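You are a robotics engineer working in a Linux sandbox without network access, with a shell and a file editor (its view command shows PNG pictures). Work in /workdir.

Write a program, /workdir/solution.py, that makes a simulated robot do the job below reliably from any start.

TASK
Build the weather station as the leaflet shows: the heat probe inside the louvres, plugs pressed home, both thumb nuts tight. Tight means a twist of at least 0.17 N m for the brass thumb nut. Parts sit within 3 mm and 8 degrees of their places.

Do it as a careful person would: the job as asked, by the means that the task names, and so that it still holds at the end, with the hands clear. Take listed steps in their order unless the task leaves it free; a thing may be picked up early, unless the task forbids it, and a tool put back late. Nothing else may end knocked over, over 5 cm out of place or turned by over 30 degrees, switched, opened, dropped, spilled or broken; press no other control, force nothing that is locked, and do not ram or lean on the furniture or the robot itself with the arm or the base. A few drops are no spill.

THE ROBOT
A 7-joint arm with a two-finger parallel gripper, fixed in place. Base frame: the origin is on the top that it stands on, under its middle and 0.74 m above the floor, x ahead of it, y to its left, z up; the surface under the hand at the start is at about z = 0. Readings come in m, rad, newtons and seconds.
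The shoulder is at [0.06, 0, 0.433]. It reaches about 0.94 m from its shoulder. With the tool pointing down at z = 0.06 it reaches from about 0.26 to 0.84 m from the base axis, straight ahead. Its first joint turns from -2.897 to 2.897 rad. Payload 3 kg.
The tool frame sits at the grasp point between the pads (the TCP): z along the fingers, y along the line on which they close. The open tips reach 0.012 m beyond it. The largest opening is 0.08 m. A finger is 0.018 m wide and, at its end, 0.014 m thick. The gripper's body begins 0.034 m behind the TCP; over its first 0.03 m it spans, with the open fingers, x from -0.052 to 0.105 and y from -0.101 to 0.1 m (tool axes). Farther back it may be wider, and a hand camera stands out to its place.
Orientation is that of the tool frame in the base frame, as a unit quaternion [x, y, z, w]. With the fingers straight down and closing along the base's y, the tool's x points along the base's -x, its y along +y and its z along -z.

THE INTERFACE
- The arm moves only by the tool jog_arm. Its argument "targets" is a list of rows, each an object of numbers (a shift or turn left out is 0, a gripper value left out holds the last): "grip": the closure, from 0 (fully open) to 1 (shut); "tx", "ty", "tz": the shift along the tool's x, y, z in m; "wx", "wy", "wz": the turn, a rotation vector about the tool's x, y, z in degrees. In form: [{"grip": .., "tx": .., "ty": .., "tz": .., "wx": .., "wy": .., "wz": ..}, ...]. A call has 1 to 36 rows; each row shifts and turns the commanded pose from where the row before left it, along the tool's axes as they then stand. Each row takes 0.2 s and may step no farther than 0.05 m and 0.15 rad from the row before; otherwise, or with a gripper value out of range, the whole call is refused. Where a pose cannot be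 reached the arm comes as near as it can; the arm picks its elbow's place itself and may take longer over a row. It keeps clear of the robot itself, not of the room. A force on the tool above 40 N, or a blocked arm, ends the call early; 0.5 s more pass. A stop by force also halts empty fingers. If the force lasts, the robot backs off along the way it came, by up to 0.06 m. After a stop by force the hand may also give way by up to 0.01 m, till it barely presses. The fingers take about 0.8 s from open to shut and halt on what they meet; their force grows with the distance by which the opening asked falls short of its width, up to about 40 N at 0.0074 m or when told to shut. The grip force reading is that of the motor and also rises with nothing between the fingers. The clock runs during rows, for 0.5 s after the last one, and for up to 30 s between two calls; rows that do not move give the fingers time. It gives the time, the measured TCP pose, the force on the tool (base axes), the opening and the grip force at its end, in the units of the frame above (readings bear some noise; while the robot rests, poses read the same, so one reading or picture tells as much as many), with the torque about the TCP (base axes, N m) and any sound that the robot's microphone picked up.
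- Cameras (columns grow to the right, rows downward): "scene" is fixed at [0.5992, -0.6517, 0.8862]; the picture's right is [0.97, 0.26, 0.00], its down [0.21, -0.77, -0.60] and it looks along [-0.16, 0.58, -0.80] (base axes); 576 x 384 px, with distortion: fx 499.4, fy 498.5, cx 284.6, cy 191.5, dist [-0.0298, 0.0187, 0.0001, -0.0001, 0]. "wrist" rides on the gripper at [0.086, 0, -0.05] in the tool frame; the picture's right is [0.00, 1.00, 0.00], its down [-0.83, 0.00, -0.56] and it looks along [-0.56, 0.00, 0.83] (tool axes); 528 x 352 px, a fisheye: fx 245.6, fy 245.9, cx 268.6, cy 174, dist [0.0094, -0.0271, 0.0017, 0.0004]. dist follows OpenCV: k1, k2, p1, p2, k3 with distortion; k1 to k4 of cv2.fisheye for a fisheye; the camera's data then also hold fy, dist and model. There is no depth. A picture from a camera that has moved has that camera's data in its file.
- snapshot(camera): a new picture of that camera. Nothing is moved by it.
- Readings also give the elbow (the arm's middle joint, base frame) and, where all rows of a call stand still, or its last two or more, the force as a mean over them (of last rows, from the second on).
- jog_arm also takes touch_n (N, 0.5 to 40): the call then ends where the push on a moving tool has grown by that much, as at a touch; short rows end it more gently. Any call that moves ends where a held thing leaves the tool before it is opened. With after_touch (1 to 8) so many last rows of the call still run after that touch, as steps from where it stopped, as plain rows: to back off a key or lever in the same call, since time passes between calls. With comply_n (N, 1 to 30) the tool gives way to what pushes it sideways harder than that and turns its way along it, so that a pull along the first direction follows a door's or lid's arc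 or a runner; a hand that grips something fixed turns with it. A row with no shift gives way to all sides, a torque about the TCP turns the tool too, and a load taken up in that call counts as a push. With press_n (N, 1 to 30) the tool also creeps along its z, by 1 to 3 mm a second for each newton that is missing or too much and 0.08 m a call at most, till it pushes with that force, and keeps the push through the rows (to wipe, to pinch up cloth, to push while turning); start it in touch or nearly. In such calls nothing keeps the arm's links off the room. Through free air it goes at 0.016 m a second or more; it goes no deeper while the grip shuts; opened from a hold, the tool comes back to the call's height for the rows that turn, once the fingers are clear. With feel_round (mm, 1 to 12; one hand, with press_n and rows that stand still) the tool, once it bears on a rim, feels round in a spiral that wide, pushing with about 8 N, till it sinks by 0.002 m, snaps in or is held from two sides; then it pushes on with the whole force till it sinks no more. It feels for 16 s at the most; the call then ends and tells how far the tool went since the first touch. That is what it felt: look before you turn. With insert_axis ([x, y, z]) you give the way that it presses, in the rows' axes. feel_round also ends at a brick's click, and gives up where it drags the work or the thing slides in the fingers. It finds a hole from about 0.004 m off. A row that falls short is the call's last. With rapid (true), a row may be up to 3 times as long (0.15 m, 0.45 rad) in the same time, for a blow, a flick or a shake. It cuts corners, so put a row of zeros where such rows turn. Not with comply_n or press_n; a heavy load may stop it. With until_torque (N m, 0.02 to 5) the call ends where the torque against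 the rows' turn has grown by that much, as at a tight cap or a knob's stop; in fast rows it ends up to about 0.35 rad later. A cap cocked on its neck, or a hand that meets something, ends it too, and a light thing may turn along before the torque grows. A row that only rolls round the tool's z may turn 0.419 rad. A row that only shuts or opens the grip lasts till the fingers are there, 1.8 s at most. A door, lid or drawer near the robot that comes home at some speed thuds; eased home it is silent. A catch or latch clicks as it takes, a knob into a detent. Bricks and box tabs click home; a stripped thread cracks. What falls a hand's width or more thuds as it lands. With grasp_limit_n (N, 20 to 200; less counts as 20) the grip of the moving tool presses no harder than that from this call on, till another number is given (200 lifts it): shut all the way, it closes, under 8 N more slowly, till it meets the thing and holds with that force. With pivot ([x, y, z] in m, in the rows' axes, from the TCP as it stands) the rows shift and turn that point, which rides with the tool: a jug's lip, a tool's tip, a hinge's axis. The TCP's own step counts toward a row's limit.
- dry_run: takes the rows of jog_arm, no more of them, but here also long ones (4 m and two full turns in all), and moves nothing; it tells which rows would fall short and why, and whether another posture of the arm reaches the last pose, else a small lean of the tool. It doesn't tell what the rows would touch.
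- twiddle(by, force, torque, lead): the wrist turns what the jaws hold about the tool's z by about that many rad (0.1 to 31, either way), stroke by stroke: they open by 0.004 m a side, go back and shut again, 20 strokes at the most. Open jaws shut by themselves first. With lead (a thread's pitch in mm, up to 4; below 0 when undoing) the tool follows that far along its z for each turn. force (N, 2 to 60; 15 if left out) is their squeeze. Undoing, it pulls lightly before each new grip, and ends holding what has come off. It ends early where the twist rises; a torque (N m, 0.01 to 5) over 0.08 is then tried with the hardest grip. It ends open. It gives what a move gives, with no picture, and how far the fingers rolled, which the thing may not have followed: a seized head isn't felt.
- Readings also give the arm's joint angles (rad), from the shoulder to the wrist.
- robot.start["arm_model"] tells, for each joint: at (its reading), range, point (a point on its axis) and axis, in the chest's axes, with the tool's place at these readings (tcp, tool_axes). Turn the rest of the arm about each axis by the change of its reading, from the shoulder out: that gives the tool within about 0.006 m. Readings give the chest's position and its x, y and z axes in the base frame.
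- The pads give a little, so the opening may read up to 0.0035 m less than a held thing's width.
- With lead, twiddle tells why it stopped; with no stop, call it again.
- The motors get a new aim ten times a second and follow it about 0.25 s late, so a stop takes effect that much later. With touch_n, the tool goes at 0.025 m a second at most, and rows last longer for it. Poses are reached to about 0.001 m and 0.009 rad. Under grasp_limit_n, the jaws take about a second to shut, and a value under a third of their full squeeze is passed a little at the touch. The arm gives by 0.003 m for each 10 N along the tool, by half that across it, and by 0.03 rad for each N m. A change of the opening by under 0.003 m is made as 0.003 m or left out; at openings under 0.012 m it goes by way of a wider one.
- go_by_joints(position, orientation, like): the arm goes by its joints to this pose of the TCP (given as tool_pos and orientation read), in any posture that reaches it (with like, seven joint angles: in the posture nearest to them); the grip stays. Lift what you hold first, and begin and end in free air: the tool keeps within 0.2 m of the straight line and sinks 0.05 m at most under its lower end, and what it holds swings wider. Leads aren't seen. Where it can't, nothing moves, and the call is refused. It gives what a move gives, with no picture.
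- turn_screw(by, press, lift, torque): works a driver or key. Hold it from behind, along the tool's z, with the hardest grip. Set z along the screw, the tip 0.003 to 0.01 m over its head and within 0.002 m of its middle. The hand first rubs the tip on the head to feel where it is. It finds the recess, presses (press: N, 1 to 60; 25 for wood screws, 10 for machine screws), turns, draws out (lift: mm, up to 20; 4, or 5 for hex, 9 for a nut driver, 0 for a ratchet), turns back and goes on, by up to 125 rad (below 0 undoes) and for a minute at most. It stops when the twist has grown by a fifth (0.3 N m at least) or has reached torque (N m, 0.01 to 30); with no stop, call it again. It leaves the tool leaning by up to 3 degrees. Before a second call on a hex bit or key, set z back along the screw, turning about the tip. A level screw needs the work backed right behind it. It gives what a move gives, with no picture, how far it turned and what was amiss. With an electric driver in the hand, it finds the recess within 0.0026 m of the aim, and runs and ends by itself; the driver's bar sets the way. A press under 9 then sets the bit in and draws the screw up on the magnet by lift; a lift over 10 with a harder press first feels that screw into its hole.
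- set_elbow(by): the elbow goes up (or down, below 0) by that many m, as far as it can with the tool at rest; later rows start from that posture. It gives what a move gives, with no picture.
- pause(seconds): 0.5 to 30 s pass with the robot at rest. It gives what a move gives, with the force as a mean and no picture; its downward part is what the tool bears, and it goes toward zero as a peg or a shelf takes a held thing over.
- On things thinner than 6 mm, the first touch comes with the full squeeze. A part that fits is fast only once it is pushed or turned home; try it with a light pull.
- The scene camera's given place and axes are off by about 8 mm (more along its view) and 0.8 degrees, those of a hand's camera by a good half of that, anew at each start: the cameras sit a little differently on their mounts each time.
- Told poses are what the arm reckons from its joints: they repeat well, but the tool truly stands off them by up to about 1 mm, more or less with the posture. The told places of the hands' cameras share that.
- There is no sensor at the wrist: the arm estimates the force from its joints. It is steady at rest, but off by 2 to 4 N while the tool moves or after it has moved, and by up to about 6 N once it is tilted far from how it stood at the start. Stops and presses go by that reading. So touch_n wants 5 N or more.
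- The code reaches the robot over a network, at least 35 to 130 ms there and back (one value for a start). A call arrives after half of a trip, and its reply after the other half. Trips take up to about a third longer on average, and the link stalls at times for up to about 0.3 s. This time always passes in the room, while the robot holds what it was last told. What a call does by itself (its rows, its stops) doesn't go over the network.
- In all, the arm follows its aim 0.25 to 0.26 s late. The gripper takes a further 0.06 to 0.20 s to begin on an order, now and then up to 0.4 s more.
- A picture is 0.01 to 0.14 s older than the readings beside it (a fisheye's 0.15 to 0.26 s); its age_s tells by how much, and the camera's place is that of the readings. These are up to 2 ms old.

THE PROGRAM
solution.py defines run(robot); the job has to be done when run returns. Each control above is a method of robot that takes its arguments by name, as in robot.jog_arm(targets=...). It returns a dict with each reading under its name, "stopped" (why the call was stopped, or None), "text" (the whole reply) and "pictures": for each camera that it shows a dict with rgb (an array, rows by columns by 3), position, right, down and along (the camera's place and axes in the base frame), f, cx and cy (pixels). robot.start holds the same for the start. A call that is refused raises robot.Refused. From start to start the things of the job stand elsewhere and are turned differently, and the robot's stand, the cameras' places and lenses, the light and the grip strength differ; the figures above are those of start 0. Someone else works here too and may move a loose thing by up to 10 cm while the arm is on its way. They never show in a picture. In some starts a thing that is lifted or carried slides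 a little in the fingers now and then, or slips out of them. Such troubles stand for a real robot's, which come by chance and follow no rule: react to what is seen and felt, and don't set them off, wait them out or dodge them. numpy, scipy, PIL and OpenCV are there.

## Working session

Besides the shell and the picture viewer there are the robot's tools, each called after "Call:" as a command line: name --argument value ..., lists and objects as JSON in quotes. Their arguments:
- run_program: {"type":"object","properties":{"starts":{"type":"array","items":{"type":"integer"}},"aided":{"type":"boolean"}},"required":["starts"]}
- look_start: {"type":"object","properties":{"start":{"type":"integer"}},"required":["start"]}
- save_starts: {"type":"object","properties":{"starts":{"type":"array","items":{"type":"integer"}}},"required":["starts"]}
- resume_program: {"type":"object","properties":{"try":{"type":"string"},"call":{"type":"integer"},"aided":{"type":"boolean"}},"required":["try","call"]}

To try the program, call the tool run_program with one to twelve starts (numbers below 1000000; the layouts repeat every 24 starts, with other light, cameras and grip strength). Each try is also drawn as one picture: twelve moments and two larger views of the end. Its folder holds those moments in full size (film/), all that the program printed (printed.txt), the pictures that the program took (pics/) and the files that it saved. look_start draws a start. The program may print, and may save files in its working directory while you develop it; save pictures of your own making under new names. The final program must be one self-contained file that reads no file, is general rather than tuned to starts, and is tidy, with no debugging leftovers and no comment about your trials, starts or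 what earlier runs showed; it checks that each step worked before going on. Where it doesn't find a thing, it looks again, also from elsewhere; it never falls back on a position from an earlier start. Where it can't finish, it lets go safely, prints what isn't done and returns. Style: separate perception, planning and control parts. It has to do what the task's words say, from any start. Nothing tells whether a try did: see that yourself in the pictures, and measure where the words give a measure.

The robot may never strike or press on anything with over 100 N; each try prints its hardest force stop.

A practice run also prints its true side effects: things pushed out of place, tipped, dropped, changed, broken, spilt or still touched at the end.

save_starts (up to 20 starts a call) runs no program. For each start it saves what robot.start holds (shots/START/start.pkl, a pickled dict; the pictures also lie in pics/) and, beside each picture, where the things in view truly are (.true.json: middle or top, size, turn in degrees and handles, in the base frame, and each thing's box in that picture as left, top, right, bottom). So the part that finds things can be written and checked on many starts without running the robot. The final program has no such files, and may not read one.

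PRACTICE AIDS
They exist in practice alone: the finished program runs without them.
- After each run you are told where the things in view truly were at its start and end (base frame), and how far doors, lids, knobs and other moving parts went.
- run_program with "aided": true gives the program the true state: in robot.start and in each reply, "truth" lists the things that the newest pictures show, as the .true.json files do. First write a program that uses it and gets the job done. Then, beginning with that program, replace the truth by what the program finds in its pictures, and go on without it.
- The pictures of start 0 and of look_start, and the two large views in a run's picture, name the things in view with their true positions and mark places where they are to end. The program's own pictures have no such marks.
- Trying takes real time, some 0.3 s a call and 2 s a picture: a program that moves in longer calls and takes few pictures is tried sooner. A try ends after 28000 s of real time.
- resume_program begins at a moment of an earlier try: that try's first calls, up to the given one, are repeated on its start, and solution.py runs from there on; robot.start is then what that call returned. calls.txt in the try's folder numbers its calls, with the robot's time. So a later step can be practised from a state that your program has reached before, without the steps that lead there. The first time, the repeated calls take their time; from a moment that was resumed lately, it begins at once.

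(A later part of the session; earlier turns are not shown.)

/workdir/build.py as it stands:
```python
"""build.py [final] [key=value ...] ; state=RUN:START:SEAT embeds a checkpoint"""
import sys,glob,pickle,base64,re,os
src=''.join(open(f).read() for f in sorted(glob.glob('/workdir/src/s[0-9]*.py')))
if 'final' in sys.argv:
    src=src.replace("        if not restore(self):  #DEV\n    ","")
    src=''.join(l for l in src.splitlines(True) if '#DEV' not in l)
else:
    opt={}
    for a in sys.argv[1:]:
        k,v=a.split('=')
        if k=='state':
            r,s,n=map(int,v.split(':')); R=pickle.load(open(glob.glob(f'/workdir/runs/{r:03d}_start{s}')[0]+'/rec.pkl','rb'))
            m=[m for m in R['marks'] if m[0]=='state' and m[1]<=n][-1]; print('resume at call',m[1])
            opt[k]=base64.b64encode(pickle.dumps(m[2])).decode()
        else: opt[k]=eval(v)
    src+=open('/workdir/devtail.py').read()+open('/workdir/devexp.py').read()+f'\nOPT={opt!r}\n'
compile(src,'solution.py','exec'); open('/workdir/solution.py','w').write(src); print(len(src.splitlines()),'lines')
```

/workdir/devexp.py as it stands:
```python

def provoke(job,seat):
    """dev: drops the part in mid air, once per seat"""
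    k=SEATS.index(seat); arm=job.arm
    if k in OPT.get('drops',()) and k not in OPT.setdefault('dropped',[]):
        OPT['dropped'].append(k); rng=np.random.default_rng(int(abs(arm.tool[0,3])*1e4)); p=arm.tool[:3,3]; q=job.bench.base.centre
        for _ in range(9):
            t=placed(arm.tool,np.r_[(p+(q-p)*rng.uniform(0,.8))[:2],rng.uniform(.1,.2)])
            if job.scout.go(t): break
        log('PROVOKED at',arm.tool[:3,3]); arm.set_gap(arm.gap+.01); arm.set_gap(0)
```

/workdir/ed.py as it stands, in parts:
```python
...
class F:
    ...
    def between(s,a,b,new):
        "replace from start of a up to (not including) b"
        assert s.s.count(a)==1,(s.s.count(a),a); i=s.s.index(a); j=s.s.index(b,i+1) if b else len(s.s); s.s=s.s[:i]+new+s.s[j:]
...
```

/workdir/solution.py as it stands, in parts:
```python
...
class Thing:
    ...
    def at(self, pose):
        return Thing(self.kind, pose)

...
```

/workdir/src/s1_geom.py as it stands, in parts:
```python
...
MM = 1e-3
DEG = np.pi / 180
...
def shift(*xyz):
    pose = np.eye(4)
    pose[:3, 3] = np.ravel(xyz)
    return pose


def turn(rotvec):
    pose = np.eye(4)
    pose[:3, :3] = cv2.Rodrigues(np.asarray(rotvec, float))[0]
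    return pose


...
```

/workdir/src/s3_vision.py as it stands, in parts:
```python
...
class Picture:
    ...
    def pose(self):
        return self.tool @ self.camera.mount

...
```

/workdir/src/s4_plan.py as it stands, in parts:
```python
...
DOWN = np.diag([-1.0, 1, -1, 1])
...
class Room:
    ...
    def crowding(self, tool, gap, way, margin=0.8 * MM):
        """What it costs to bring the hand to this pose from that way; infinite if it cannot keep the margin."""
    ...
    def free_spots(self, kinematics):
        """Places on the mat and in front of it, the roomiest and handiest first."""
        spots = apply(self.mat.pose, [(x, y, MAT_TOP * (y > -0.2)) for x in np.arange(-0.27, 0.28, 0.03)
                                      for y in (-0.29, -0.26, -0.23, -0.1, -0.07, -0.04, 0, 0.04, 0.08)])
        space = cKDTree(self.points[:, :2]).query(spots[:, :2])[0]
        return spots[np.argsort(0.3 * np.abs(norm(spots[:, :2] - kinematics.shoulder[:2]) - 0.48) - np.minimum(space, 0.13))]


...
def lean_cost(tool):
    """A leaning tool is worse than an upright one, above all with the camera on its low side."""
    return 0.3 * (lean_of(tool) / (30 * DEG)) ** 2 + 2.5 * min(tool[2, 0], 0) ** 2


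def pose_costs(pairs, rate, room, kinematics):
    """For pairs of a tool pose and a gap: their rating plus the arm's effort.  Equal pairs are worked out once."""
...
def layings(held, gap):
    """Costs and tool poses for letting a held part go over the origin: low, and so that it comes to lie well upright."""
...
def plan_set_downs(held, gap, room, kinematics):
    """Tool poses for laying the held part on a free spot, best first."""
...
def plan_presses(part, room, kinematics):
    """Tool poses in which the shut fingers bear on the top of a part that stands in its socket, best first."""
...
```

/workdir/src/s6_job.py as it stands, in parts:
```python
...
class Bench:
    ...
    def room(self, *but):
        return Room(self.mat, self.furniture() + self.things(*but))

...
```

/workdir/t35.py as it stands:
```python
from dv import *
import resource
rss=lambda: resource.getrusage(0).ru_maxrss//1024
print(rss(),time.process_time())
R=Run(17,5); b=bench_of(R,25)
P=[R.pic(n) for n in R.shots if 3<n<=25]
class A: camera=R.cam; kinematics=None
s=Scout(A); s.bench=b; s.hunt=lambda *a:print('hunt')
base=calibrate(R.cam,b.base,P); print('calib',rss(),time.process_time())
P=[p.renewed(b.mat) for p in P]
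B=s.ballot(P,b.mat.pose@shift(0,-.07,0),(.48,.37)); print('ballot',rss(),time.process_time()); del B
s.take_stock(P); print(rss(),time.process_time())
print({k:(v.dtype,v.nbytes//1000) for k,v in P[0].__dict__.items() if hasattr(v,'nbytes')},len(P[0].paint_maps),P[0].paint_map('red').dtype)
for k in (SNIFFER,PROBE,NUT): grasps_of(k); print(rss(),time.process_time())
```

```bash
cd /workdir && cat > e2.py <<'EOF'
from ed import F
with F(4) as r:
    r("fall / (10 * MM) + lean_cost(tool)","fall / (5 * MM) + lean_cost(tool)")
    r.between('def plan_set_downs(','def plan_presses(','''def plan_set_downs(held, gap, room, kinematics):
    """Tool poses for laying the held part on a free spot, best first.  Should it topple, its top is to be within reach."""
    def at_top(tool):
        part = held.at(tool @ held.pose)
        return shift(part.centre + Z * 15 * MM) @ turn(Z * np.arctan2(*part.pose[1::-1, 2])) @ turn(Y * 30 * DEG) @ DOWN

    def costs_of(tools):
        return pose_costs([(tool, gap) for tool in tools], lambda tool, gap: room.crowding(tool, gap, Z), room, kinematics)

    options = [(cost, turn(Z * heading * DEG) @ tool) for cost, tool in layings(held, gap) for heading in range(0, 360, 30)]
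    for spot in room.free_spots(kinematics)[:30:3]:
        tools = [shift(spot) @ tool for _, tool in options]
        costs = [cost for cost, _ in options] + costs_of(tools) + np.minimum(costs_of(map(at_top, tools)), 3)
        yield from (tools[k] for k in np.argsort(costs)[:4] if costs[k] < np.inf)


''')
EOF
python e2.py; cat ed.py; grep -n "def plan_presses" -B4 -A2 src/s4_plan.py; cat fake.py | head -150
```

```text
import glob
class F:
    def __init__(s,k): s.f=glob.glob(f'/workdir/src/s{k}*.py')[0] if isinstance(k,int) else k; s.s=open(s.f).read()
    def __enter__(s): return s
    def __call__(s,a,b):
        assert s.s.count(a)==1,(s.s.count(a),a); s.s=s.s.replace(a,b)
    def between(s,a,b,new):
        "replace from start of a up to (not including) b"
        assert s.s.count(a)==1,(s.s.count(a),a); i=s.s.index(a); j=s.s.index(b,i+1) if b else len(s.s); s.s=s.s[:i]+new+s.s[j:]
    def __exit__(s,e,*a):
        if not e: open(s.f,'w').write(s.s)
305-        costs = [cost for cost, _ in options] + costs_of(tools) + np.minimum(costs_of(map(at_top, tools)), 3)
306-        yield from (tools[k] for k in np.argsort(costs)[:4] if costs[k] < np.inf)
307-
308-
309:def plan_presses(part, room, kinematics):
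310-    """Tool poses in which the shut fingers bear on the top of a part that stands in its socket, best first."""
311-    heights = np.arange(0, 0.1, 0.5 * MM)
"""offline stand-in robot: python fake.py START [key=value]; quick=1 skips survey; drop=N drops part at Nth carry; move=N shoves part"""
from dv import *
import dv
exec(compile(open('devexp.py').read(),'devexp.py','exec'),dv.__dict__)
INK=np.vstack([np.linspace(a,b,9) for k in CELL_PRINT for a,b in zip(k,k[1:])])
def layout(s):
    T=[]
    for u in sum([tr.truth(int(d.split('/')[-1])) for d in glob.glob('shots/*') if int(d.split('/')[-1])%24==s%24],[])+sum([d['T'] for d in pickle.load(open('surv.pkl','rb')) if d['s']==s%24],[]):
        if u['name'] in NAMES and 'centre' in u and not any(v['name']==u['name'] and norm(np.subtract(v['centre'],u['centre']))<.02 for v in T): T.append(u)
    mat=Thing(MAT,tframe(T)@shift(-0.15,0.115,0)); L=[unpk(f) for f in pickle.load(open('found.pkl','rb')).get(s%24,[]) if f[0] in ('solar panel',) or f[0] in('logger board',) ]
    L+=[tthing(u) for u in T if NAMES[u['name']] not in [l.kind for l in L]]
    for k,at in ((AERIAL,(90,-122,7)),(SOLAR,(280,-5,7)),(NUT,(0,-115,6)),(NUT,(-90,-115,6)),(LOUVRE,(-278,-10,6)),(LOUVRE,(-278,-105,6))):
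        if sum(l.kind is k for l in L)<sum(q.kind is k for q in SEATS): L.append(Thing(k,mat.pose@shift(np.array(at)*MM)))
    return mat,L
class Fake:
    offline=True
    class Refused(Exception): pass
    def __init__(s,n):
        s.start=pickle.load(open(f'shots/{n}/start.pkl','rb')); s.mat,s.L=layout(n); s.base=Thing(BASE,s.mat.pose@BASE_ON_MAT); s.T=s.A=toolof(s.start); s.kin=Kinematics(s.start)
        s.q=np.array([s.start['joint angles']]); s.gap=.08; s.held=None; s.t=0; s.cam=Camera(s.start['pictures']['wrist'],s.T); s.start['pictures']['wrist']=s.snapshot('wrist')['pictures']['wrist']; s.F=0; s.fast=set(); s.carries=0; s.rng=np.random.default_rng(OPT.get('seed',0)); s.turns={}
    def snapshot(s,camera):
        C=s.T@s.cam.mount; rays=s.cam.rays; zb=np.full(rays.shape[:2],9.); im=np.zeros(rays.shape,np.float32)+PAINTS['table'][:3]; g=s.gap/MM
        pads=Shape([box(p,17.5,o-i,-5,11.1,(0,sd*(g+i+o)/2)) for sd in(-1,1) for p,i,o in(("black",0,8.9),("white",8.9,14.1))])
        for sh,P in [(t.shape,t.pose) for t in s.L+[s.mat,s.base,Thing(HOLDERS,s.mat.pose)]]+[(pads,s.T)]:
            V=inverse(P)@C; e=V[:3,3]
            for so in sh.solids:
                c=apply(inverse(V),so.centre); m=np.nonzero(rays@np.float32(unit(c))>(np.sqrt(1-(so.radius/norm(c))**2) if so.radius<norm(c) else -1)); r=rays[m]@np.float32(V[:3,:3].T)
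                rate=r@np.float32(so.normals.T); re_=np.float32(so.offsets-so.normals@e)/(rate+1e-12); en=np.where(rate<0,re_,0); f=en.argmax(1); en=en.max(1,initial=0); ok=(en<np.where(rate>0,re_,9).min(1))&(en<zb[m])&(en>0)
                col=np.outer(0.8+0.2*(so.normals[f]@P[2,:3]),PAINTS[so.paint][:3]); hit=e+r*en[:,None]
                for rim in sh.rims: col[np.all((hit>rim.min(0)-1e-4)&(hit<rim.max(0)+1e-4),1)&(norm(hit-rim.mean(0))<norm(rim[0]-rim.mean(0)))]*=.4
                if sh is CELL.shape and len(hit): col[cKDTree(np.c_[INK,np.full(len(INK),22)]*MM).query(hit)[0]<.001]=200
                m=(m[0][ok],m[1][ok]); zb[m]=en[ok]; im[m]=col[ok]
        d=dict(s.start['pictures']['wrist'],rgb=np.uint8(np.clip(blurred(im,.8)+np.random.randn(*im.shape)*1.5,0,255)),position=C[:3,3],right=C[:3,0],down=C[:3,1],along=C[:3,2])
        return dict(pictures={'wrist':d},text='',stopped=None)
    def seat(s,t):
        for q in SEATS+PARKINGS:
            if q.kind is t.kind:
                P=q.pose_on(s.base.pose if q.host is BASE else s.mat.pose if q.host is HOLDERS else [l for l in s.L if l.kind is q.host][0].pose)
                if norm(P[:2,3]-t.pose[:2,3])<.0025 and not any(l is not t and norm(l.pose[:3,3]-P[:3,3])<.003 for l in s.L): return q,P[2,3]+(t.kind is NUT)*max(.005-s.turns.get(t,0)/6283,0)
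        return None,None
    def reply(s,stop=None,heard=''):
        return dict(time_s=s.t,tool_pos=list(s.T[:3,3]),orientation=list(Rotation.from_matrix(s.T[:3,:3]).as_quat()),ft_force=[0,0,s.F],moment=[0,0,0],finger_gap=s.gap,gripper_force=0,stopped=stop,text=heard and 'heard: '+heard,pictures={},**{'joint angles':list(s.q[0])})
    def fall(s,t):
        R=sum([t.kind.rests[g] for g in('upright','stable')],[])
        while 1:
            t.pose=placed(turn(Z*s.rng.uniform(0,7))@R[s.rng.integers(len(R))],t.pose[:3,3]+s.rng.normal(size=3)*.02); t.pose[2,3]-=height_over_ground(t,s.mat)
            if not overlap(t,[l for l in s.L+[s.base] if l is not t]): break
        print('  FAKE: dropped',t.kind.name,t.centre,tilt_of(t.pose)/DEG)
    def jog_arm(s,targets,touch_n=40,until_torque=None,press_n=None,**o):
        assert 1<=len(targets)<=36; heard=''; import json; json.dumps([targets,o])
        for r in targets:
            v=np.array([r.get(k,0) for k in('tx','ty','tz','wx','wy','wz')],float); v[3:]*=DEG; assert norm(v[:3])<=.05 and norm(v[3:])<=(.15 if np.any(v[:5]) else .419),r
            s.t+=.2; s.A=s.A@shift(v[:3])@turn(v[3:]); s.T=s.A; s.q,sh=s.kin.solve(s.T[None],s.q,25); s.F=0
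            if sh[0]>.003: print('  FAKE: short',sh)
            if 'grip' in r:
                g=.08*(1-r['grip'])
                if s.held and g>s.gap+.001:
                    t=s.held[0]; s.held=None; q,z=s.seat(t); t.pose[2,3]=z if q else t.pose[2,3]-height_over_ground(t,s.mat)
                if not s.held:
                    for t in s.L:
                        c=apply(inverse(s.T)@t.pose,t.shape.cloud); c=c[(abs(c[:,0])<.009)&(c[:,2]>-.005)&(c[:,2]<.011)&(abs(c[:,1])<s.gap/2+.001),1]
                        if len(c) and np.ptp(c)>g: g=np.ptp(c)-.0007; s.held=(t,shift(0,-(c.max()+c.min())/2,0)@inverse(s.T)@t.pose); s.carries+=1; s.way=0; break
                    s.gap=g
            if s.held:
                t=s.held[0]; t.pose=s.T@s.held[1]; q,z=s.seat(t); s.way+=norm(v[:3])
                if q and (t.pose[2,3]<z or t in s.fast):
                    s.F=(z-t.pose[2,3])*3200; s.T=shift(Z*(z-t.pose[2,3]))@s.T; t.pose[2,3]=z
                    if q.plug and t not in s.fast and s.F>12: s.fast.add(t); heard='snap'
                    if abs(s.F)>touch_n: s.A=s.T; return s.reply('changed by',heard)
                if q and t.kind is NUT and t.pose[2,3]<z+.002:
                    s.turns[t]=s.turns.get(t,0)+v[5]
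                    if s.turns[t]>31.4 and until_torque: return s.reply('the torque rose')
                if s.carries in np.ravel(OPT.get('drop',-1)) and s.way>.12: s.fall(t); s.held=None; s.gap=0; return s.reply('the held thing left the tool','thud')
        return s.reply(None,heard)
    def twiddle(s,**k): s.held=None; return s.reply('twist')
    def set_elbow(s,by): return s.reply()
    def pause(s,seconds): return s.reply()
if __name__=='__main__':
    OPT.update({a.split('=')[0]:eval(a.split('=')[1]) for a in sys.argv[2:]}); R=Fake(int(sys.argv[1]))
    if 'quick' in OPT:
        built={}
        for i,q in enumerate(SEATS[:OPT['quick']]):
            t=[l for l in R.L if l.kind is q.kind and l not in built.values()][0]; t.pose=q.pose_on(R.base.pose if q.host is BASE else [l for l in R.L if l.kind is q.host][0].pose); built[i]=t
        OPT['state']=base64.b64encode(pickle.dumps(dict(mat=pk(R.mat),base=pk(R.base),loose=[pk(t) for t in R.L if t not in built.values()],built={i:inverse(R.base.pose)@t.pose for i,t in built.items()},mount=R.cam.mount,told=R.cam.mount,gains=R.cam.gains)))
    for k in np.ravel(OPT.get('move',[])):
        t=[l for l in R.L if l.kind is SEATS[k].kind][0]; P=t.pose
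        while t.pose is P or overlap(t,[l for l in R.L+[R.base] if l is not t]): t.pose=shift(*unit(R.rng.normal(size=2))*.09,0)@P; t.pose[2,3]-=height_over_ground(t,R.mat)
    run(R)
```

```bash
cd /workdir && python build.py check=1 && (time python fake.py 2 quick=0 > /tmp/f2.txt 2>&1; tail -5 /tmp/f2.txt; grep -c . /tmp/f2.txt; grep -n "SETBACK\|Error\|Traceback" /tmp/f2.txt | head) 2>&1 | tail -30 & (sleep 3; cd /workdir; timeout 500 python t35.py 2>&1 | tail -5); wait
```

```text
2420 lines
525 69.96830958
{'rgb': (dtype('uint8'), 557), 'tool': (dtype('float64'), 0), 'usable': (dtype('float32'), 743), 'tones': (dtype('float32'), 2230), 'ground_match': (dtype('float32'), 743), 'sharp': (dtype('float32'), 2230), 'grain': (dtype('float32'), 0), 'edge_map': (dtype('float32'), 1486), 'soft_edge_map': (dtype('float32'), 1486)} 14 float32
525 72.226419591
525 75.050569054
525 78.760912401

real	4m17.165s
user	4m9.441s
sys	0m3.868s
680 735s after 0.73 [-0.1 -0. 0. 0.3 -0.2 0.] 
680 735s elbow [-0.26 0.14 0.93 2.52 -0.03 0.68 0.7] None
681 735s elbow [-0.26 0.14 0.93 2.52 -0.03 0.68 0.7] None [0. 0. 0. 0. 0. 0.]
The weather station is built.
683 739s END real 256 cpu 253
370
```

Call:
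run_program --starts '[1,2,4,17,19,23]' --aided true

```text
start 1: the program ran to its end; ended at 2713 s after 1180 calls; force stops 0; side effects: none; picture: runs/018_start1/film.png
truly, at the start (base frame, m): purple cell pack middle [0.703, 0.146, 0.016], turned 60.0 degrees; screen louvre middle [0.197, 0.205, 0.014], turned 0.0 degrees; screen louvre middle [0.197, 0.3, 0.014], turned 0.0 degrees; screen louvre middle [0.151, 0.476, 0.009], turned -161.0 degrees; screen louvre middle [0.31, 0.136, 0.011], turned 72.0 degrees; screen louvre middle [0.309, 0.368, 0.014], turned 90.0 degrees; screen roof middle [0.42, 0.41, 0.021], turned 0.0 degrees; cup wheel middle [0.747, 0.388, 0.022], turned 146.0 degrees; wind vane middle [0.657, 0.374, 0.022], turned 90.0 degrees; heat probe middle [0.625, 0.195, 0.039], turned 0.0 degrees; smoke sniffer middle [0.582, 0.117, 0.013], turned 105.0 degrees; logger board middle [0.63, 0.275, 0.019], turned 0.0 degrees; radio module middle [0.622, 0.327, 0.014], turned 76.0 degrees; brass thumb nut middle [0.492, 0.142, 0.008], turned 46.0 degrees; brass thumb nut middle [0.444, 0.056, 0.007], turned 156.0 degrees; cross arm middle [0.56, 0.41, 0.037], turned 0.0 degrees
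truly, at the end (base frame, m): purple cell pack middle [0.516, 0.266, 0.027], turned -10.0 degrees; screen louvre middle [0.4, 0.31, 0.08], turned -10.0 degrees; screen louvre middle [0.4, 0.31, 0.05], turned -10.0 degrees; screen louvre middle [0.4, 0.309, 0.095], turned -10.0 degrees; screen louvre middle [0.4, 0.309, 0.065], turned -10.0 degrees; screen louvre middle [0.4, 0.31, 0.035], turned -10.0 degrees; screen roof middle [0.4, 0.309, 0.117], turned -10.0 degrees; cup wheel middle [0.748, 0.388, 0.021], turned 146.0 degrees; wind vane middle [0.658, 0.375, 0.021], turned 90.0 degrees; smoke sniffer middle [0.392, 0.268, 0.03], turned 129.0 degrees; logger board middle [0.475, 0.277, 0.03], turned 170.0 degrees; radio module middle [0.475, 0.277, 0.043], turned -10.0 degrees; brass thumb nut middle [0.531, 0.049, 0.007], turned 122.0 degrees; brass thumb nut middle [0.364, 0.316, 0.124], turned 125.0 degrees; cross arm middle [0.561, 0.411, 0.035], turned 0.0 degrees; stub aerial middle [0.566, 0.189, 0.047], turned 0.0 degrees
Stopped, because it did not go in.
Not done: thumb nut, thumb nut, solar panel, stub aerial, cross arm, wind vane, cup wheel.

start 2: the program ran to its end; ended at 2176 s after 1172 calls; force stops 0; side effects: none; picture: runs/018_start2/film.png
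truly, at the start (base frame, m): purple cell pack middle [0.6, 0.078, 0.011], turned -73.0 degrees; screen louvre middle [0.197, 0.205, 0.014], turned 0.0 degrees; screen louvre middle [0.197, 0.3, 0.014], turned 0.0 degrees; screen louvre middle [0.197, 0.395, 0.014], turned 0.0 degrees; screen louvre middle [0.309, 0.23, 0.014], turned 90.0 degrees; screen louvre middle [0.299, 0.392, 0.014], turned -99.0 degrees; screen roof middle [0.42, 0.41, 0.021], turned 0.0 degrees; cup wheel middle [0.732, 0.386, 0.022], turned 37.0 degrees; wind vane middle [0.622, 0.354, 0.022], turned 114.0 degrees; heat probe middle [0.625, 0.195, 0.039], turned 0.0 degrees; smoke sniffer middle [0.547, 0.087, 0.013], turned -6.0 degrees; logger board middle [0.63, 0.275, 0.019], turned 0.0 degrees; radio module middle [0.68, 0.239, 0.014], turned -148.0 degrees; brass thumb nut middle [0.391, 0.075, 0.007], turned 59.0 degrees; brass thumb nut middle [0.443, 0.195, 0.013], turned 30.0 degrees; cross arm middle [0.56, 0.41, 0.037], turned 0.0 degrees
truly, at the end (base frame, m): purple cell pack middle [0.553, 0.261, 0.027], turned 1.0 degrees; screen louvre middle [0.431, 0.283, 0.095], turned -179.0 degrees; screen louvre middle [0.431, 0.283, 0.065], turned 1.0 degrees; screen louvre middle [0.431, 0.283, 0.035], turned 0.0 degrees; screen louvre middle [0.431, 0.284, 0.08], turned 1.0 degrees; screen louvre middle [0.431, 0.284, 0.05], turned -180.0 degrees; screen roof middle [0.431, 0.284, 0.117], turned 1.0 degrees; cup wheel middle [0.382, 0.276, 0.182], turned -120.0 degrees; wind vane middle [0.482, 0.285, 0.182], turned 0.0 degrees; smoke sniffer middle [0.431, 0.241, 0.03], turned 53.0 degrees; logger board middle [0.511, 0.265, 0.03], turned 0.0 degrees; radio module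 middle [0.511, 0.265, 0.044], turned 179.0 degrees; brass thumb nut middle [0.395, 0.283, 0.125], turned 24.0 degrees; brass thumb nut middle [0.467, 0.284, 0.125], turned -76.0 degrees; cross arm middle [0.431, 0.284, 0.148], turned 1.0 degrees; stub aerial middle [0.506, 0.325, 0.059], turned 38.0 degrees
The weather station is built.

start 4: the program ran to its end; ended at 691 s after 349 calls; force stops 0; side effects: ws louvre4 is still touched; picture: runs/018_start4/film.png
truly, at the start (base frame, m): purple cell pack middle [0.512, -0.351, 0.011], turned 134.0 degrees; screen louvre middle [0.214, 0.076, 0.014], turned -45.0 degrees; screen louvre middle [0.3, 0.158, 0.014], turned -156.0 degrees; screen louvre middle [0.404, 0.239, 0.011], turned 44.0 degrees; screen louvre middle [0.296, 0.001, 0.014], turned -130.0 degrees; screen louvre middle [0.408, 0.112, 0.014], turned 45.0 degrees; screen roof middle [0.516, 0.064, 0.021], turned -45.0 degrees; cup wheel middle [0.735, -0.184, 0.022], turned -148.0 degrees; wind vane middle [0.647, -0.139, 0.022], turned 91.0 degrees; heat probe middle [0.509, -0.233, 0.039], turned -45.0 degrees; smoke sniffer middle [0.417, -0.13, 0.019], turned 68.0 degrees; logger board middle [0.569, -0.18, 0.019], turned -45.0 degrees; radio module middle [0.597, -0.24, 0.013], turned -134.0 degrees; brass thumb nut middle [0.569, -0.296, 0.013], turned -137.0 degrees; brass thumb nut middle [0.284, -0.139, 0.007], turned 156.0 degrees; cross arm middle [0.615, -0.035, 0.037], turned -45.0 degrees
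truly, at the end (base frame, m): purple cell pack middle [0.506, -0.137, 0.027], turned -45.0 degrees; screen louvre middle [0.214, 0.076, 0.014], turned -45.0 degrees; screen louvre middle [0.438, -0.034, 0.065], turned 135.0 degrees; screen louvre middle [0.438, -0.034, 0.05], turned -45.0 degrees; screen louvre middle [0.294, 0.001, 0.049], turned -130.0 degrees; screen louvre middle [0.438, -0.033, 0.035], turned -45.0 degrees; screen roof middle [0.516, 0.064, 0.021], turned -45.0 degrees; cup wheel middle [0.735, -0.184, 0.022], turned -148.0 degrees; wind vane middle [0.647, -0.139, 0.022], turned 91.0 degrees; heat probe middle [0.438, -0.034, 0.049], turned 45.0 degrees; smoke sniffer middle [0.408, -0.064, 0.03], turned 35.0 degrees; logger board middle [0.48, -0.105, 0.03], turned -45.0 degrees; radio module middle [0.48, -0.105, 0.044], turned 134.0 degrees; brass thumb nut middle [0.569, -0.296, 0.013], turned -136.0 degrees; brass thumb nut middle [0.284, -0.139, 0.007], turned 156.0 degrees; cross arm middle [0.615, -0.035, 0.037], turned -45.0 degrees
Stopped, because there is no place to lay it.
Not done: screen louvre, screen louvre, screen roof, thumb nut, thumb nut, solar panel, stub aerial, cross arm, wind vane, cup wheel.

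start 17: the program ran to its end; ended at 1281 s after 574 calls; force stops 1, the hardest at 40 N; side effects: none; picture: runs/018_start17/film.png
truly, at the start (base frame, m): purple cell pack middle [0.258, -0.123, 0.011], turned -111.0 degrees; screen louvre middle [0.178, 0.112, 0.014], turned -45.0 degrees; screen louvre middle [0.245, 0.179, 0.014], turned -45.0 degrees; screen louvre middle [0.313, 0.246, 0.014], turned -45.0 degrees; screen louvre middle [0.275, 0.05, 0.014], turned 45.0 degrees; screen louvre middle [0.373, 0.148, 0.014], turned 45.0 degrees; screen roof middle [0.504, 0.081, 0.021], turned -125.0 degrees; cup wheel middle [0.776, -0.085, 0.016], turned 60.0 degrees; wind vane middle [0.582, -0.042, 0.022], turned 137.0 degrees; heat probe middle [0.474, -0.198, 0.039], turned -45.0 degrees; smoke sniffer middle [0.325, -0.069, 0.019], turned -51.0 degrees; logger board middle [0.582, -0.112, 0.018], turned 131.0 degrees; radio module middle [0.544, -0.096, 0.014], turned -45.0 degrees; brass thumb nut middle [0.186, -0.058, 0.007], turned -84.0 degrees; brass thumb nut middle [0.428, -0.228, 0.009], turned -136.0 degrees; cross arm middle [0.58, 0.0, 0.037], turned -45.0 degrees
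truly, at the end (base frame, m): purple cell pack middle [0.471, -0.102, 0.027], turned -45.0 degrees; screen louvre middle [0.178, 0.112, 0.014], turned -45.0 degrees; screen louvre middle [0.403, 0.001, 0.065], turned -45.0 degrees; screen louvre middle [0.403, 0.001, 0.05], turned 135.0 degrees; screen louvre middle [0.402, 0.001, 0.08], turned -45.0 degrees; screen louvre middle [0.402, 0.001, 0.035], turned -45.0 degrees; screen roof middle [0.504, 0.081, 0.021], turned -125.0 degrees; cup wheel middle [0.775, -0.086, 0.016], turned 61.0 degrees; wind vane middle [0.582, -0.042, 0.022], turned 137.0 degrees; heat probe middle [0.402, 0.001, 0.049], turned 45.0 degrees; smoke sniffer middle [0.372, -0.029, 0.03], turned 171.0 degrees; logger board middle [0.445, -0.069, 0.03], turned 135.0 degrees; radio module middle [0.445, -0.069, 0.044], turned -44.0 degrees; brass thumb nut middle [0.186, -0.058, 0.007], turned -84.0 degrees; brass thumb nut middle [0.428, -0.228, 0.009], turned -136.0 degrees; cross arm middle [0.58, 0.0, 0.037], turned -45.0 degrees
Stopped, because there is no way to it.
Not done: screen louvre, screen roof, thumb nut, thumb nut, solar panel, stub aerial, cross arm, wind vane, cup wheel.

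start 19: the program ran to its end; ended at 2116 s after 1114 calls; force stops 0; side effects: none; picture: runs/018_start19/film.png
truly, at the start (base frame, m): purple cell pack middle [0.502, 0.176, 0.017], turned -51.0 degrees; screen louvre middle [0.197, 0.205, 0.014], turned 0.0 degrees; screen louvre middle [0.197, 0.3, 0.014], turned 0.0 degrees; screen louvre middle [0.197, 0.395, 0.014], turned 0.0 degrees; screen louvre middle [0.309, 0.23, 0.014], turned 90.0 degrees; screen louvre middle [0.309, 0.368, 0.014], turned 90.0 degrees; screen roof middle [0.42, 0.41, 0.021], turned 0.0 degrees; cup wheel middle [0.783, 0.457, 0.022], turned 53.0 degrees; wind vane middle [0.634, 0.345, 0.022], turned 4.0 degrees; heat probe middle [0.625, 0.195, 0.039], turned 0.0 degrees; smoke sniffer middle [0.581, 0.14, 0.013], turned 161.0 degrees; logger board middle [0.63, 0.275, 0.019], turned 0.0 degrees; radio module middle [0.688, 0.256, 0.015], turned 157.0 degrees; brass thumb nut middle [0.394, 0.16, 0.013], turned -6.0 degrees; brass thumb nut middle [0.413, 0.103, 0.007], turned 2.0 degrees; cross arm middle [0.56, 0.41, 0.037], turned 0.0 degrees
truly, at the end (base frame, m): purple cell pack middle [0.556, 0.262, 0.027], turned 0.0 degrees; screen louvre middle [0.433, 0.286, 0.095], turned -180.0 degrees; screen louvre middle [0.433, 0.286, 0.065], turned 0.0 degrees; screen louvre middle [0.433, 0.285, 0.05], turned 0.0 degrees; screen louvre middle [0.433, 0.286, 0.08], turned 0.0 degrees; screen louvre middle [0.433, 0.285, 0.035], turned 0.0 degrees; screen roof middle [0.433, 0.286, 0.117], turned 0.0 degrees; cup wheel middle [0.784, 0.457, 0.022], turned 53.0 degrees; wind vane middle [0.484, 0.286, 0.182], turned 1.0 degrees; smoke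 sniffer middle [0.433, 0.243, 0.03], turned -180.0 degrees; logger board middle [0.513, 0.266, 0.03], turned 1.0 degrees; radio module middle [0.513, 0.266, 0.044], turned -178.0 degrees; brass thumb nut middle [0.397, 0.285, 0.125], turned -70.0 degrees; brass thumb nut middle [0.469, 0.286, 0.125], turned -33.0 degrees; cross arm middle [0.433, 0.286, 0.148], turned 0.0 degrees; stub aerial middle [0.509, 0.326, 0.059], turned -4.0 degrees
Stopped, because there is no way to it.
Not done: cup wheel.

start 23: the program ran to its end; ended at 2299 s after 1195 calls; force stops 0; side effects: none; picture: runs/018_start23/film.png
truly, at the start (base frame, m): purple cell pack middle [0.739, 0.141, 0.016], turned 29.0 degrees; screen louvre middle [0.247, 0.205, 0.014], turned 0.0 degrees; screen louvre middle [0.247, 0.3, 0.014], turned 0.0 degrees; screen louvre middle [0.241, 0.465, 0.014], turned 4.0 degrees; screen louvre middle [0.378, 0.132, 0.011], turned 103.0 degrees; screen louvre middle [0.359, 0.368, 0.014], turned 90.0 degrees; screen roof middle [0.47, 0.41, 0.021], turned 0.0 degrees; cup wheel middle [0.788, 0.411, 0.022], turned 0.0 degrees; wind vane middle [0.707, 0.374, 0.022], turned 90.0 degrees; heat probe middle [0.675, 0.195, 0.039], turned 0.0 degrees; smoke sniffer middle [0.825, 0.237, 0.019], turned -165.0 degrees; logger board middle [0.666, 0.328, 0.018], turned 17.0 degrees; radio module middle [0.7, 0.27, 0.015], turned 97.0 degrees; brass thumb nut middle [0.686, 0.141, 0.008], turned 60.0 degrees; brass thumb nut middle [0.594, 0.141, 0.01], turned -99.0 degrees; cross arm middle [0.61, 0.41, 0.037], turned 0.0 degrees
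truly, at the end (base frame, m): purple cell pack middle [0.605, 0.264, 0.027], turned 0.0 degrees; screen louvre middle [0.483, 0.286, 0.095], turned 1.0 degrees; screen louvre middle [0.483, 0.286, 0.065], turned 1.0 degrees; screen louvre middle [0.483, 0.286, 0.05], turned 1.0 degrees; screen louvre middle [0.483, 0.286, 0.08], turned 1.0 degrees; screen louvre middle [0.483, 0.286, 0.035], turned 1.0 degrees; screen roof middle [0.483, 0.286, 0.117], turned 1.0 degrees; cup wheel middle [0.79, 0.411, 0.022], turned 0.0 degrees; wind vane middle [0.533, 0.287, 0.182], turned 1.0 degrees; smoke sniffer middle [0.482, 0.243, 0.03], turned 138.0 degrees; logger board middle [0.562, 0.267, 0.03], turned 0.0 degrees; radio module middle [0.562, 0.267, 0.044], turned 0.0 degrees; brass thumb nut middle [0.446, 0.286, 0.125], turned -39.0 degrees; brass thumb nut middle [0.518, 0.286, 0.125], turned -20.0 degrees; cross arm middle [0.483, 0.286, 0.148], turned 1.0 degrees; stub aerial middle [0.558, 0.327, 0.059], turned 18.0 degrees
Stopped, because there is no way to it.
Not done: cup wheel.
```

```bash
cd /workdir; cp -r src bak/src_018; cat lg.py; python lg.py 18 2 -1 18 700
```

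```text
"""lg.py RUN START [a b] [v]: compact log; a,b = first and last step"""
import sys, re, glob
run, start = sys.argv[1:3]
a, b = (int(sys.argv[3]), int(sys.argv[4])) if len(sys.argv) > 4 else (-1, 99)
limit = int(sys.argv[5]) if len(sys.argv) > 5 else 1500
out, step, cur = [], -1, ""
def flush():
    global cur
    if a <= step <= b and cur: print(cur[:limit] + (" ...(%d)" % len(cur) if len(cur) > limit else ""))
    cur = ""
def nums(s): return [float(x) for x in re.findall(r"-?\d+\.?\d*", s)]
last = prev = ""
for line in open(f"runs/{int(run):03d}_start{start}/log.txt"):
    m = re.match(r"(\d+) (\d+)s +(\S+) ?(.*)", line)
    if not m: cur += " |" + line.strip()[:100]; continue
    call, t, tag, rest = m.groups()
    if tag == "=====":
        flush(); step = int(rest.split()[0]); cur = f"#{call} {t}s == {rest}:"
    elif tag == "poke":
        v = nums(rest); cur += (" P" if last != "poke" else "") + f"({v[0]:.1f},{v[1]:.1f},{v[2]:.1f})" * (rest != prev) + (f"t{v[3]:.0f}" if v[3:] and v[3] > 3 else ""); prev = rest
    elif tag == "s": cur += " " + rest
    elif tag == "st": v = nums(rest.replace("-", " -", 1) if False else rest); cur += " " + rest
    elif tag == "held":
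        v = nums(rest); cur += f" h{v[0]:.2f}"
    elif tag == "base":
        v = nums(rest); cur += f" b{v[0]:.2f}" if v[0] < 2 else f" b[{v[0]:.0f}]{v[1]:.2f}"
    elif tag == "seen":
        v = nums(rest); cur += f" seen{v[0]:.2f}/{v[1]:.2f}"
    elif tag == "take":
        v = nums(rest); cur += f" take(c{v[0]:.1f} w{v[1]:.0f} l{v[3]:.0f} p{v[4]:.0f})"
    elif tag == "search":
        v = nums(rest); cur += f" search({rest.split('[')[0].strip()[:6]} {v[4]:.2f})"
    elif tag == "~": cur += " ~" + rest.replace("heard: ", "").strip("[]'")[:25]
    elif tag == "SETBACK": cur += f" !!{rest} #{call}\n   "
    elif tag == "shut": pass
    elif tag == "feel": cur += " FEEL"
    elif tag == "print": cur += ""
    elif tag == "host": cur += f" host{nums(rest)[0]:.2f}"
    elif tag == "after": cur += f" after{nums(rest)[0]:.2f} " + rest.split("T d=")[-1] * ("T d" in rest)
    elif tag == "find": cur += " find(" + " ".join(rest.split(" T ")[0].split()[1:]) + ")"
    else: cur += f" {tag} {rest[:110]};"
    last = tag
flush()
 b0.55 calib 11 [4.7 7.9 -2.6 0.1 0.4 -0.2] [-7.4 7. 0.3 -0. 0.1 0.3]; find(smoke sniffer 0.68) find(radio module 0.63) find(radio module 0.63)
#25 45s == 0 smoke sniffer real 227 cpu 60: plan 371; elbow [-0.33 0.64 0.87 2.17 -0.81 0.68 -2.45] [0.3, -0.0159, 0.654]; elbow [0.26 0.43 0.29 2.22 -0.23 0.52 -2.83] [0.2512, 0.0749, 0.687] [-0.1 -0.2 -0. 0.1 0. 0.1]; take(c0.9 w19 l-10 p-10) seen0.68/0.68 seen0.75/0.63 h0.53 h0.48 b0.69 h0.42 b0.71 P(-0.1,0.0,9.1) FEEL P(1.5,-1.2,1.1) h0.43 P(1.6,-1.2,1.1)(1.8,-1.2,1.0) 0.9/5 0.7/8 0.6/10 0.6/13 0.5/16 ~snap 0.1/19 b0.71 after0.65 [-1.4 -0.8 -0.4] yaw 7.0 tilt 0/0
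#63 132s == 1 heat probe real 383 cpu 70: plan 372; take(c2.1 w14 l40 p40) seen0.95/0.64 seen1.08/0.71 h0.60 h0.76 b0.65 h0.77 b0.63 P(-0.8,-1.3,6.2) FEEL P(-0.8,-1.8,-0.0) h0.74 P(-0.8,-2.0,-0.1)(-0.8,-2.2,-0.2) -0.5/9 -0.6/13 -0.8/16 -0.9/19 ~snap -1.3/20 b0.61 after0.69 [-1.5 -0. -1.3] yaw 1.0 tilt 0/0
#100 205s == 2 logger board real 535 cpu 84: plan 38; take(c1.3 w52 l10 p10) seen0.84/0.62 seen0.77/0.53 h0.57 h0.50 b0.54 h0.52 b0.56 P(-0.2,0.2,3.1)(0.2,0.1,0.9) 0.7/5 0.5/8 0.3/10 0.2/13 0.2/14 0.1/17 0.0/20 ~snap -0.4/21 b0.62 after0.62 [-0. 0.2 -0.4] yaw -0.1 tilt 0/0
#137 259s == 3 cell pack real 634 cpu 90: plan 16; take(c3.0 w44 l40 p40) seen1.07/0.79 seen1.13/0.81 h0.46 stopped stopped in row 7: the held thing left the tool; the commanded pose is now t; !!it slipped out of the fingers #151
    search(cell p 0.83) search(cell p 0.88) plan 75; take(c13.0 w44 l-16 p110) seen0.90/0.51 !!there is no room for the hand #167
    b[8]0.57 plan 44; take(c15.3 w44 l-12 p120) seen1.04/0.63 seen0.85/0.50 h0.29 set down 51.65 1.58 60.00; search(cell p 1.09) search(cell p 1.05) !!it lay awkwardly #203
    plan 340; take(c7.3 w44 l41 p-50) seen1.19/0.82 seen1.22/0.68 h0.67 set down 29.94 1.57 20.00; search(cell p 1.09) search(cell p 1.04) !!it lay awkwardly #230
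     ...(942)
#271 541s == 4 radio module real 1026 cpu 132: plan 22; take(c1.9 w18 l0 p0) seen0.82/0.67 seen0.87/0.66 h0.68 h0.68 b0.60 host0.66 h0.64 b0.63 host0.64 P(0.3,0.2,5.3) FEEL ~snap P(0.1,0.3,0.2) b0.70 after0.63 [0.1 0.5 -1.2] yaw 2.0 tilt 0/0
#297 589s == 5 screen louvre real 1116 cpu 139: plan 400; take(c1.7 w56 l-0 p0) seen1.23/0.80 seen1.16/0.82 h0.74 h0.75 b0.51 h0.74 b0.50 P(-0.4,0.1,98.2)(-0.1,-0.1,51.2) b0.63 after0.64 [0.3 0.1 0.] yaw 0.2 tilt 0/0
#324 646s == 6 screen louvre real 1206 cpu 156: plan 298; take(c1.2 w56 l-0 p0) seen1.08/0.82 seen1.00/0.80 h0.82 h0.16 b0.58 h0.78 b0.58 P(-0.4,0.3,82.7)(-0.5,0.1,31.6) b0.59 after0.69 [0. 0.1 0.4] yaw 0.1 tilt 0/0
#351 700s == 7 screen louvre real 1293 cpu 168: plan 198; take(c1.2 w56 l9 p10) seen1.23/0.78 seen1.15/0.82 h0.80 h0.74 b0.59 h0.73 b0.58 P(0.2,0.2,67.1)(0.5,0.3,28.2) b0.65 after0.79 [-0. -0.2 0.7] yaw 0.2 tilt 0/0
#379 750s == 8 screen louvre real 1375 cpu 179: plan 90; take(c1.3 w56 l-0 p0) seen0.97/0.79 seen0.85/0.73 h0.76 h0.66 b0.67 h0.73 b0.69 P(-1.0,0.8,53.2)(-0.6,0.6,9.9) b0.70 after0.72 [0.2 0.2 0.1] yaw 0.1 tilt 0/0
#406 800s == 9 screen louvre real 1462 cpu 188: plan 48; take(c1.8 w56 l-10 p-10) seen1.19/0.85 seen1.02/0.78 h0.76 elbow [2.06 0.98 -1.34 2.31 1.24 0.85 -0.11] [0.0031, 0.2779, 0.5949]; elbow [1.35 0.28 -0.65 2.41 0.13 0.38 0.6] [0.142, 0.137, 0.7181] [-0.4 -0.2 -0.3 0.3 0.2 0.4]; h0.71 b0.69 h0.70 b0.71 P(-0.1,0.3,38.4)(0.2,0.2,-0.2) b0.68 after0.66 [0.3 0.2 0.1] yaw 0.1 tilt 0/0
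#435 862s == 10 screen roof real 1568 cpu 197: plan 10; take(c1.3 w20 l19 p20) seen1.17/0.75 seen1.07/0.67 h0.72 h0.70 b0.60 h0.70 b0.59 P(0.7,-0.1,24.9) h0.70 b0.52 P(0.6,0.7,24.5) h0.69 b0.52 P(0.5,0.6,24.9) h0.70 b0.54 P(0.7,1.4,23.1)(0.7,1.7,0.1) 0.1/7 0.1/10 b0.58 after0.64 [-1.4 -0.5 0.7] yaw 1.3 tilt 0/0
#484 942s == 11 thumb nut real 1795 cpu 211: plan 858; take(c0.8 w25 l10 p10) seen1.19/0.69 seen1.25/0.75 h0.60 h0.55 b0.64 h0.55 b0.66 P(-0.1,0.1,8.0)(-0.3,-0.3,6.3) b0.66 nut 0.67 [0. -0.1 6.1] T d=[0.4 0. -1.3] yaw -1.9 tilt 0/0; 0.07-0.04 0.11-0.12 0.07-0.06 0.06-0.10 0.06-0.08 0.08-0.07 0.09-0.09 b0.64 nut 0.64 [-0.3 0.2 4.8] T d=[1. -0.8 0.1] yaw 2.3 tilt 0/0; 0.10-0.13 0.15-0.12 0.05-0.03 0.08-0.08 0.14-0.16 0.05-0.10 0.20-0.19 b0.69 nut 0.70 [-0.1 0.3 2.5] T d=[1.2 -1.2 0.3] yaw 2.5 tilt 0/0; 0.09-0.12 0.03-0.06 0.21-0.19 0.14-0.15 0.19-0.18 0.29-0.33 0.14-0.16 b0.59 nut 0.59 [-0.8 -1.1 1.7] T d=[0.6 0.1 1.1] yaw -3.1 tilt 0/0; 0.16-0.16 0.19-0.19 0.09-0.06 0.12-0.04 0.38-0.12 0.13-0 ...(785)
#734 1361s == 12 thumb nut real 2931 cpu 243: plan 144; take(c1.0 w25 l0 p0) seen0.99/0.68 seen1.10/0.67 h0.52 h0.60 b0.59 h0.54 b0.60 P(-0.3,0.2,7.5)(-0.1,-0.2,6.3) b0.61 nut 0.65 [0.2 -0.1 4.9] T d=[1. 0.7 -0.7] yaw 2.1 tilt 0/0; 0.18-0.21 0.07-0.05 0.27-0.25 0.10-0.07 0.10-0.09 0.17-0.18 0.11-0.13 b0.53 nut 0.41 [-0.8 -0.3 3.8] T d=[0.6 0.6 1.] yaw 6.8 tilt 1/0; 0.15-0.16 0.16-0.11 -0.01-0.07 0.12-0.12 0.11-0.10 0.09-0.10 0.13-0.12 b0.54 nut 0.65 [-0.4 -0.1 2.4] T d=[0.2 -0.8 0.4] yaw -3.5 tilt 1/0; 0.02-0.04 0.18-0.23 0.19-0.18 0.20-0.18 0.08-0.08 0.07-0.09 0.19-0.22 b0.56 nut 0.46 [-0.8 -0.4 1.] T d=[-0.4 1.2 1.2] yaw 3.2 tilt 1/0; 0.21-0.09 0.08-0.01 0.20-0.11 0.13-0.10 0.16-0.08 -0.09 ...(867)
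#988 1789s == 13 solar panel real 3779 cpu 274: plan 37; take(c1.3 w52 l30 p30) seen1.16/0.69 seen1.20/0.78 h0.72 h0.70 b0.65 h0.77 b0.66 P(0.8,0.3,8.5)(0.9,0.7,0.5) 0.2/10 -0.1/12 -0.1/15 ~snap -0.6/18 b0.72 after0.72 
#1023 1854s == 14 stub aerial real 3907 cpu 283: plan 486; take(c0.8 w8 l20 p20) seen0.87/0.46 seen0.95/0.58 h0.32 h0.37 b0.62 h0.34 b0.63 P(0.3,-0.3,13.5) FEEL ~snap P(2.0,-0.4,2.9) b0.68 after0.33  b0.52 after0.42 
#1054 1926s == 15 cross arm real 4043 cpu 308: plan 22; take(c0.3 w14 l0 p0) seen0.91/0.64 seen0.90/0.65 h0.62 h0.58 b0.62 host0.61 h0.61 b0.63 host0.63 P(0.3,0.1,7.7)(0.6,0.3,1.6) 1.5/2 1.3/6 1.3/8 1.3/10 1.2/12 1.2/15 1.1/18 1.1/21 ~snap 0.3/22 b0.62 after0.55 [-1.5 -0. 1.4] yaw -0.4 tilt 0/0
#1089 1981s == 16 wind vane real 4162 cpu 315: plan 196; take(c0.5 w16 l10 p10) seen-0.06/0.01 search(wind v 0.83) search(wind v 0.97) !!it was not where it had been #1105
    plan 158; take(c0.6 w16 l10 p10) seen1.05/0.71 seen1.09/0.71 h0.32 h0.67 b0.57 host0.57 h0.67 b0.55 host0.57 P(-0.0,0.4,11.8) FEEL P(-1.3,-2.1,-0.2) h0.64 P(-1.4,-2.2,-0.2)(-1.6,-2.3,-0.3) -0.3/9 b0.51 after0.69 [-2.2 -2.2 -0.7] yaw 0.9 tilt 0/0
#1138 2102s == 17 cup wheel real 4379 cpu 357: plan 236; take(c0.6 w16 l10 p10) seen1.00/0.61 seen0.95/0.55 h0.68 h0.63 b0.55 host0.47 h0.60 b0.59 host0.52 P(-0.3,-0.2,7.1)(-0.2,-0.0,1.2) 1.2/6 1.1/9 b0.61 after0.60 [0.3 -0.3 0.5] yaw 0.6 tilt 0/0 END real 4515 cpu 380;
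```

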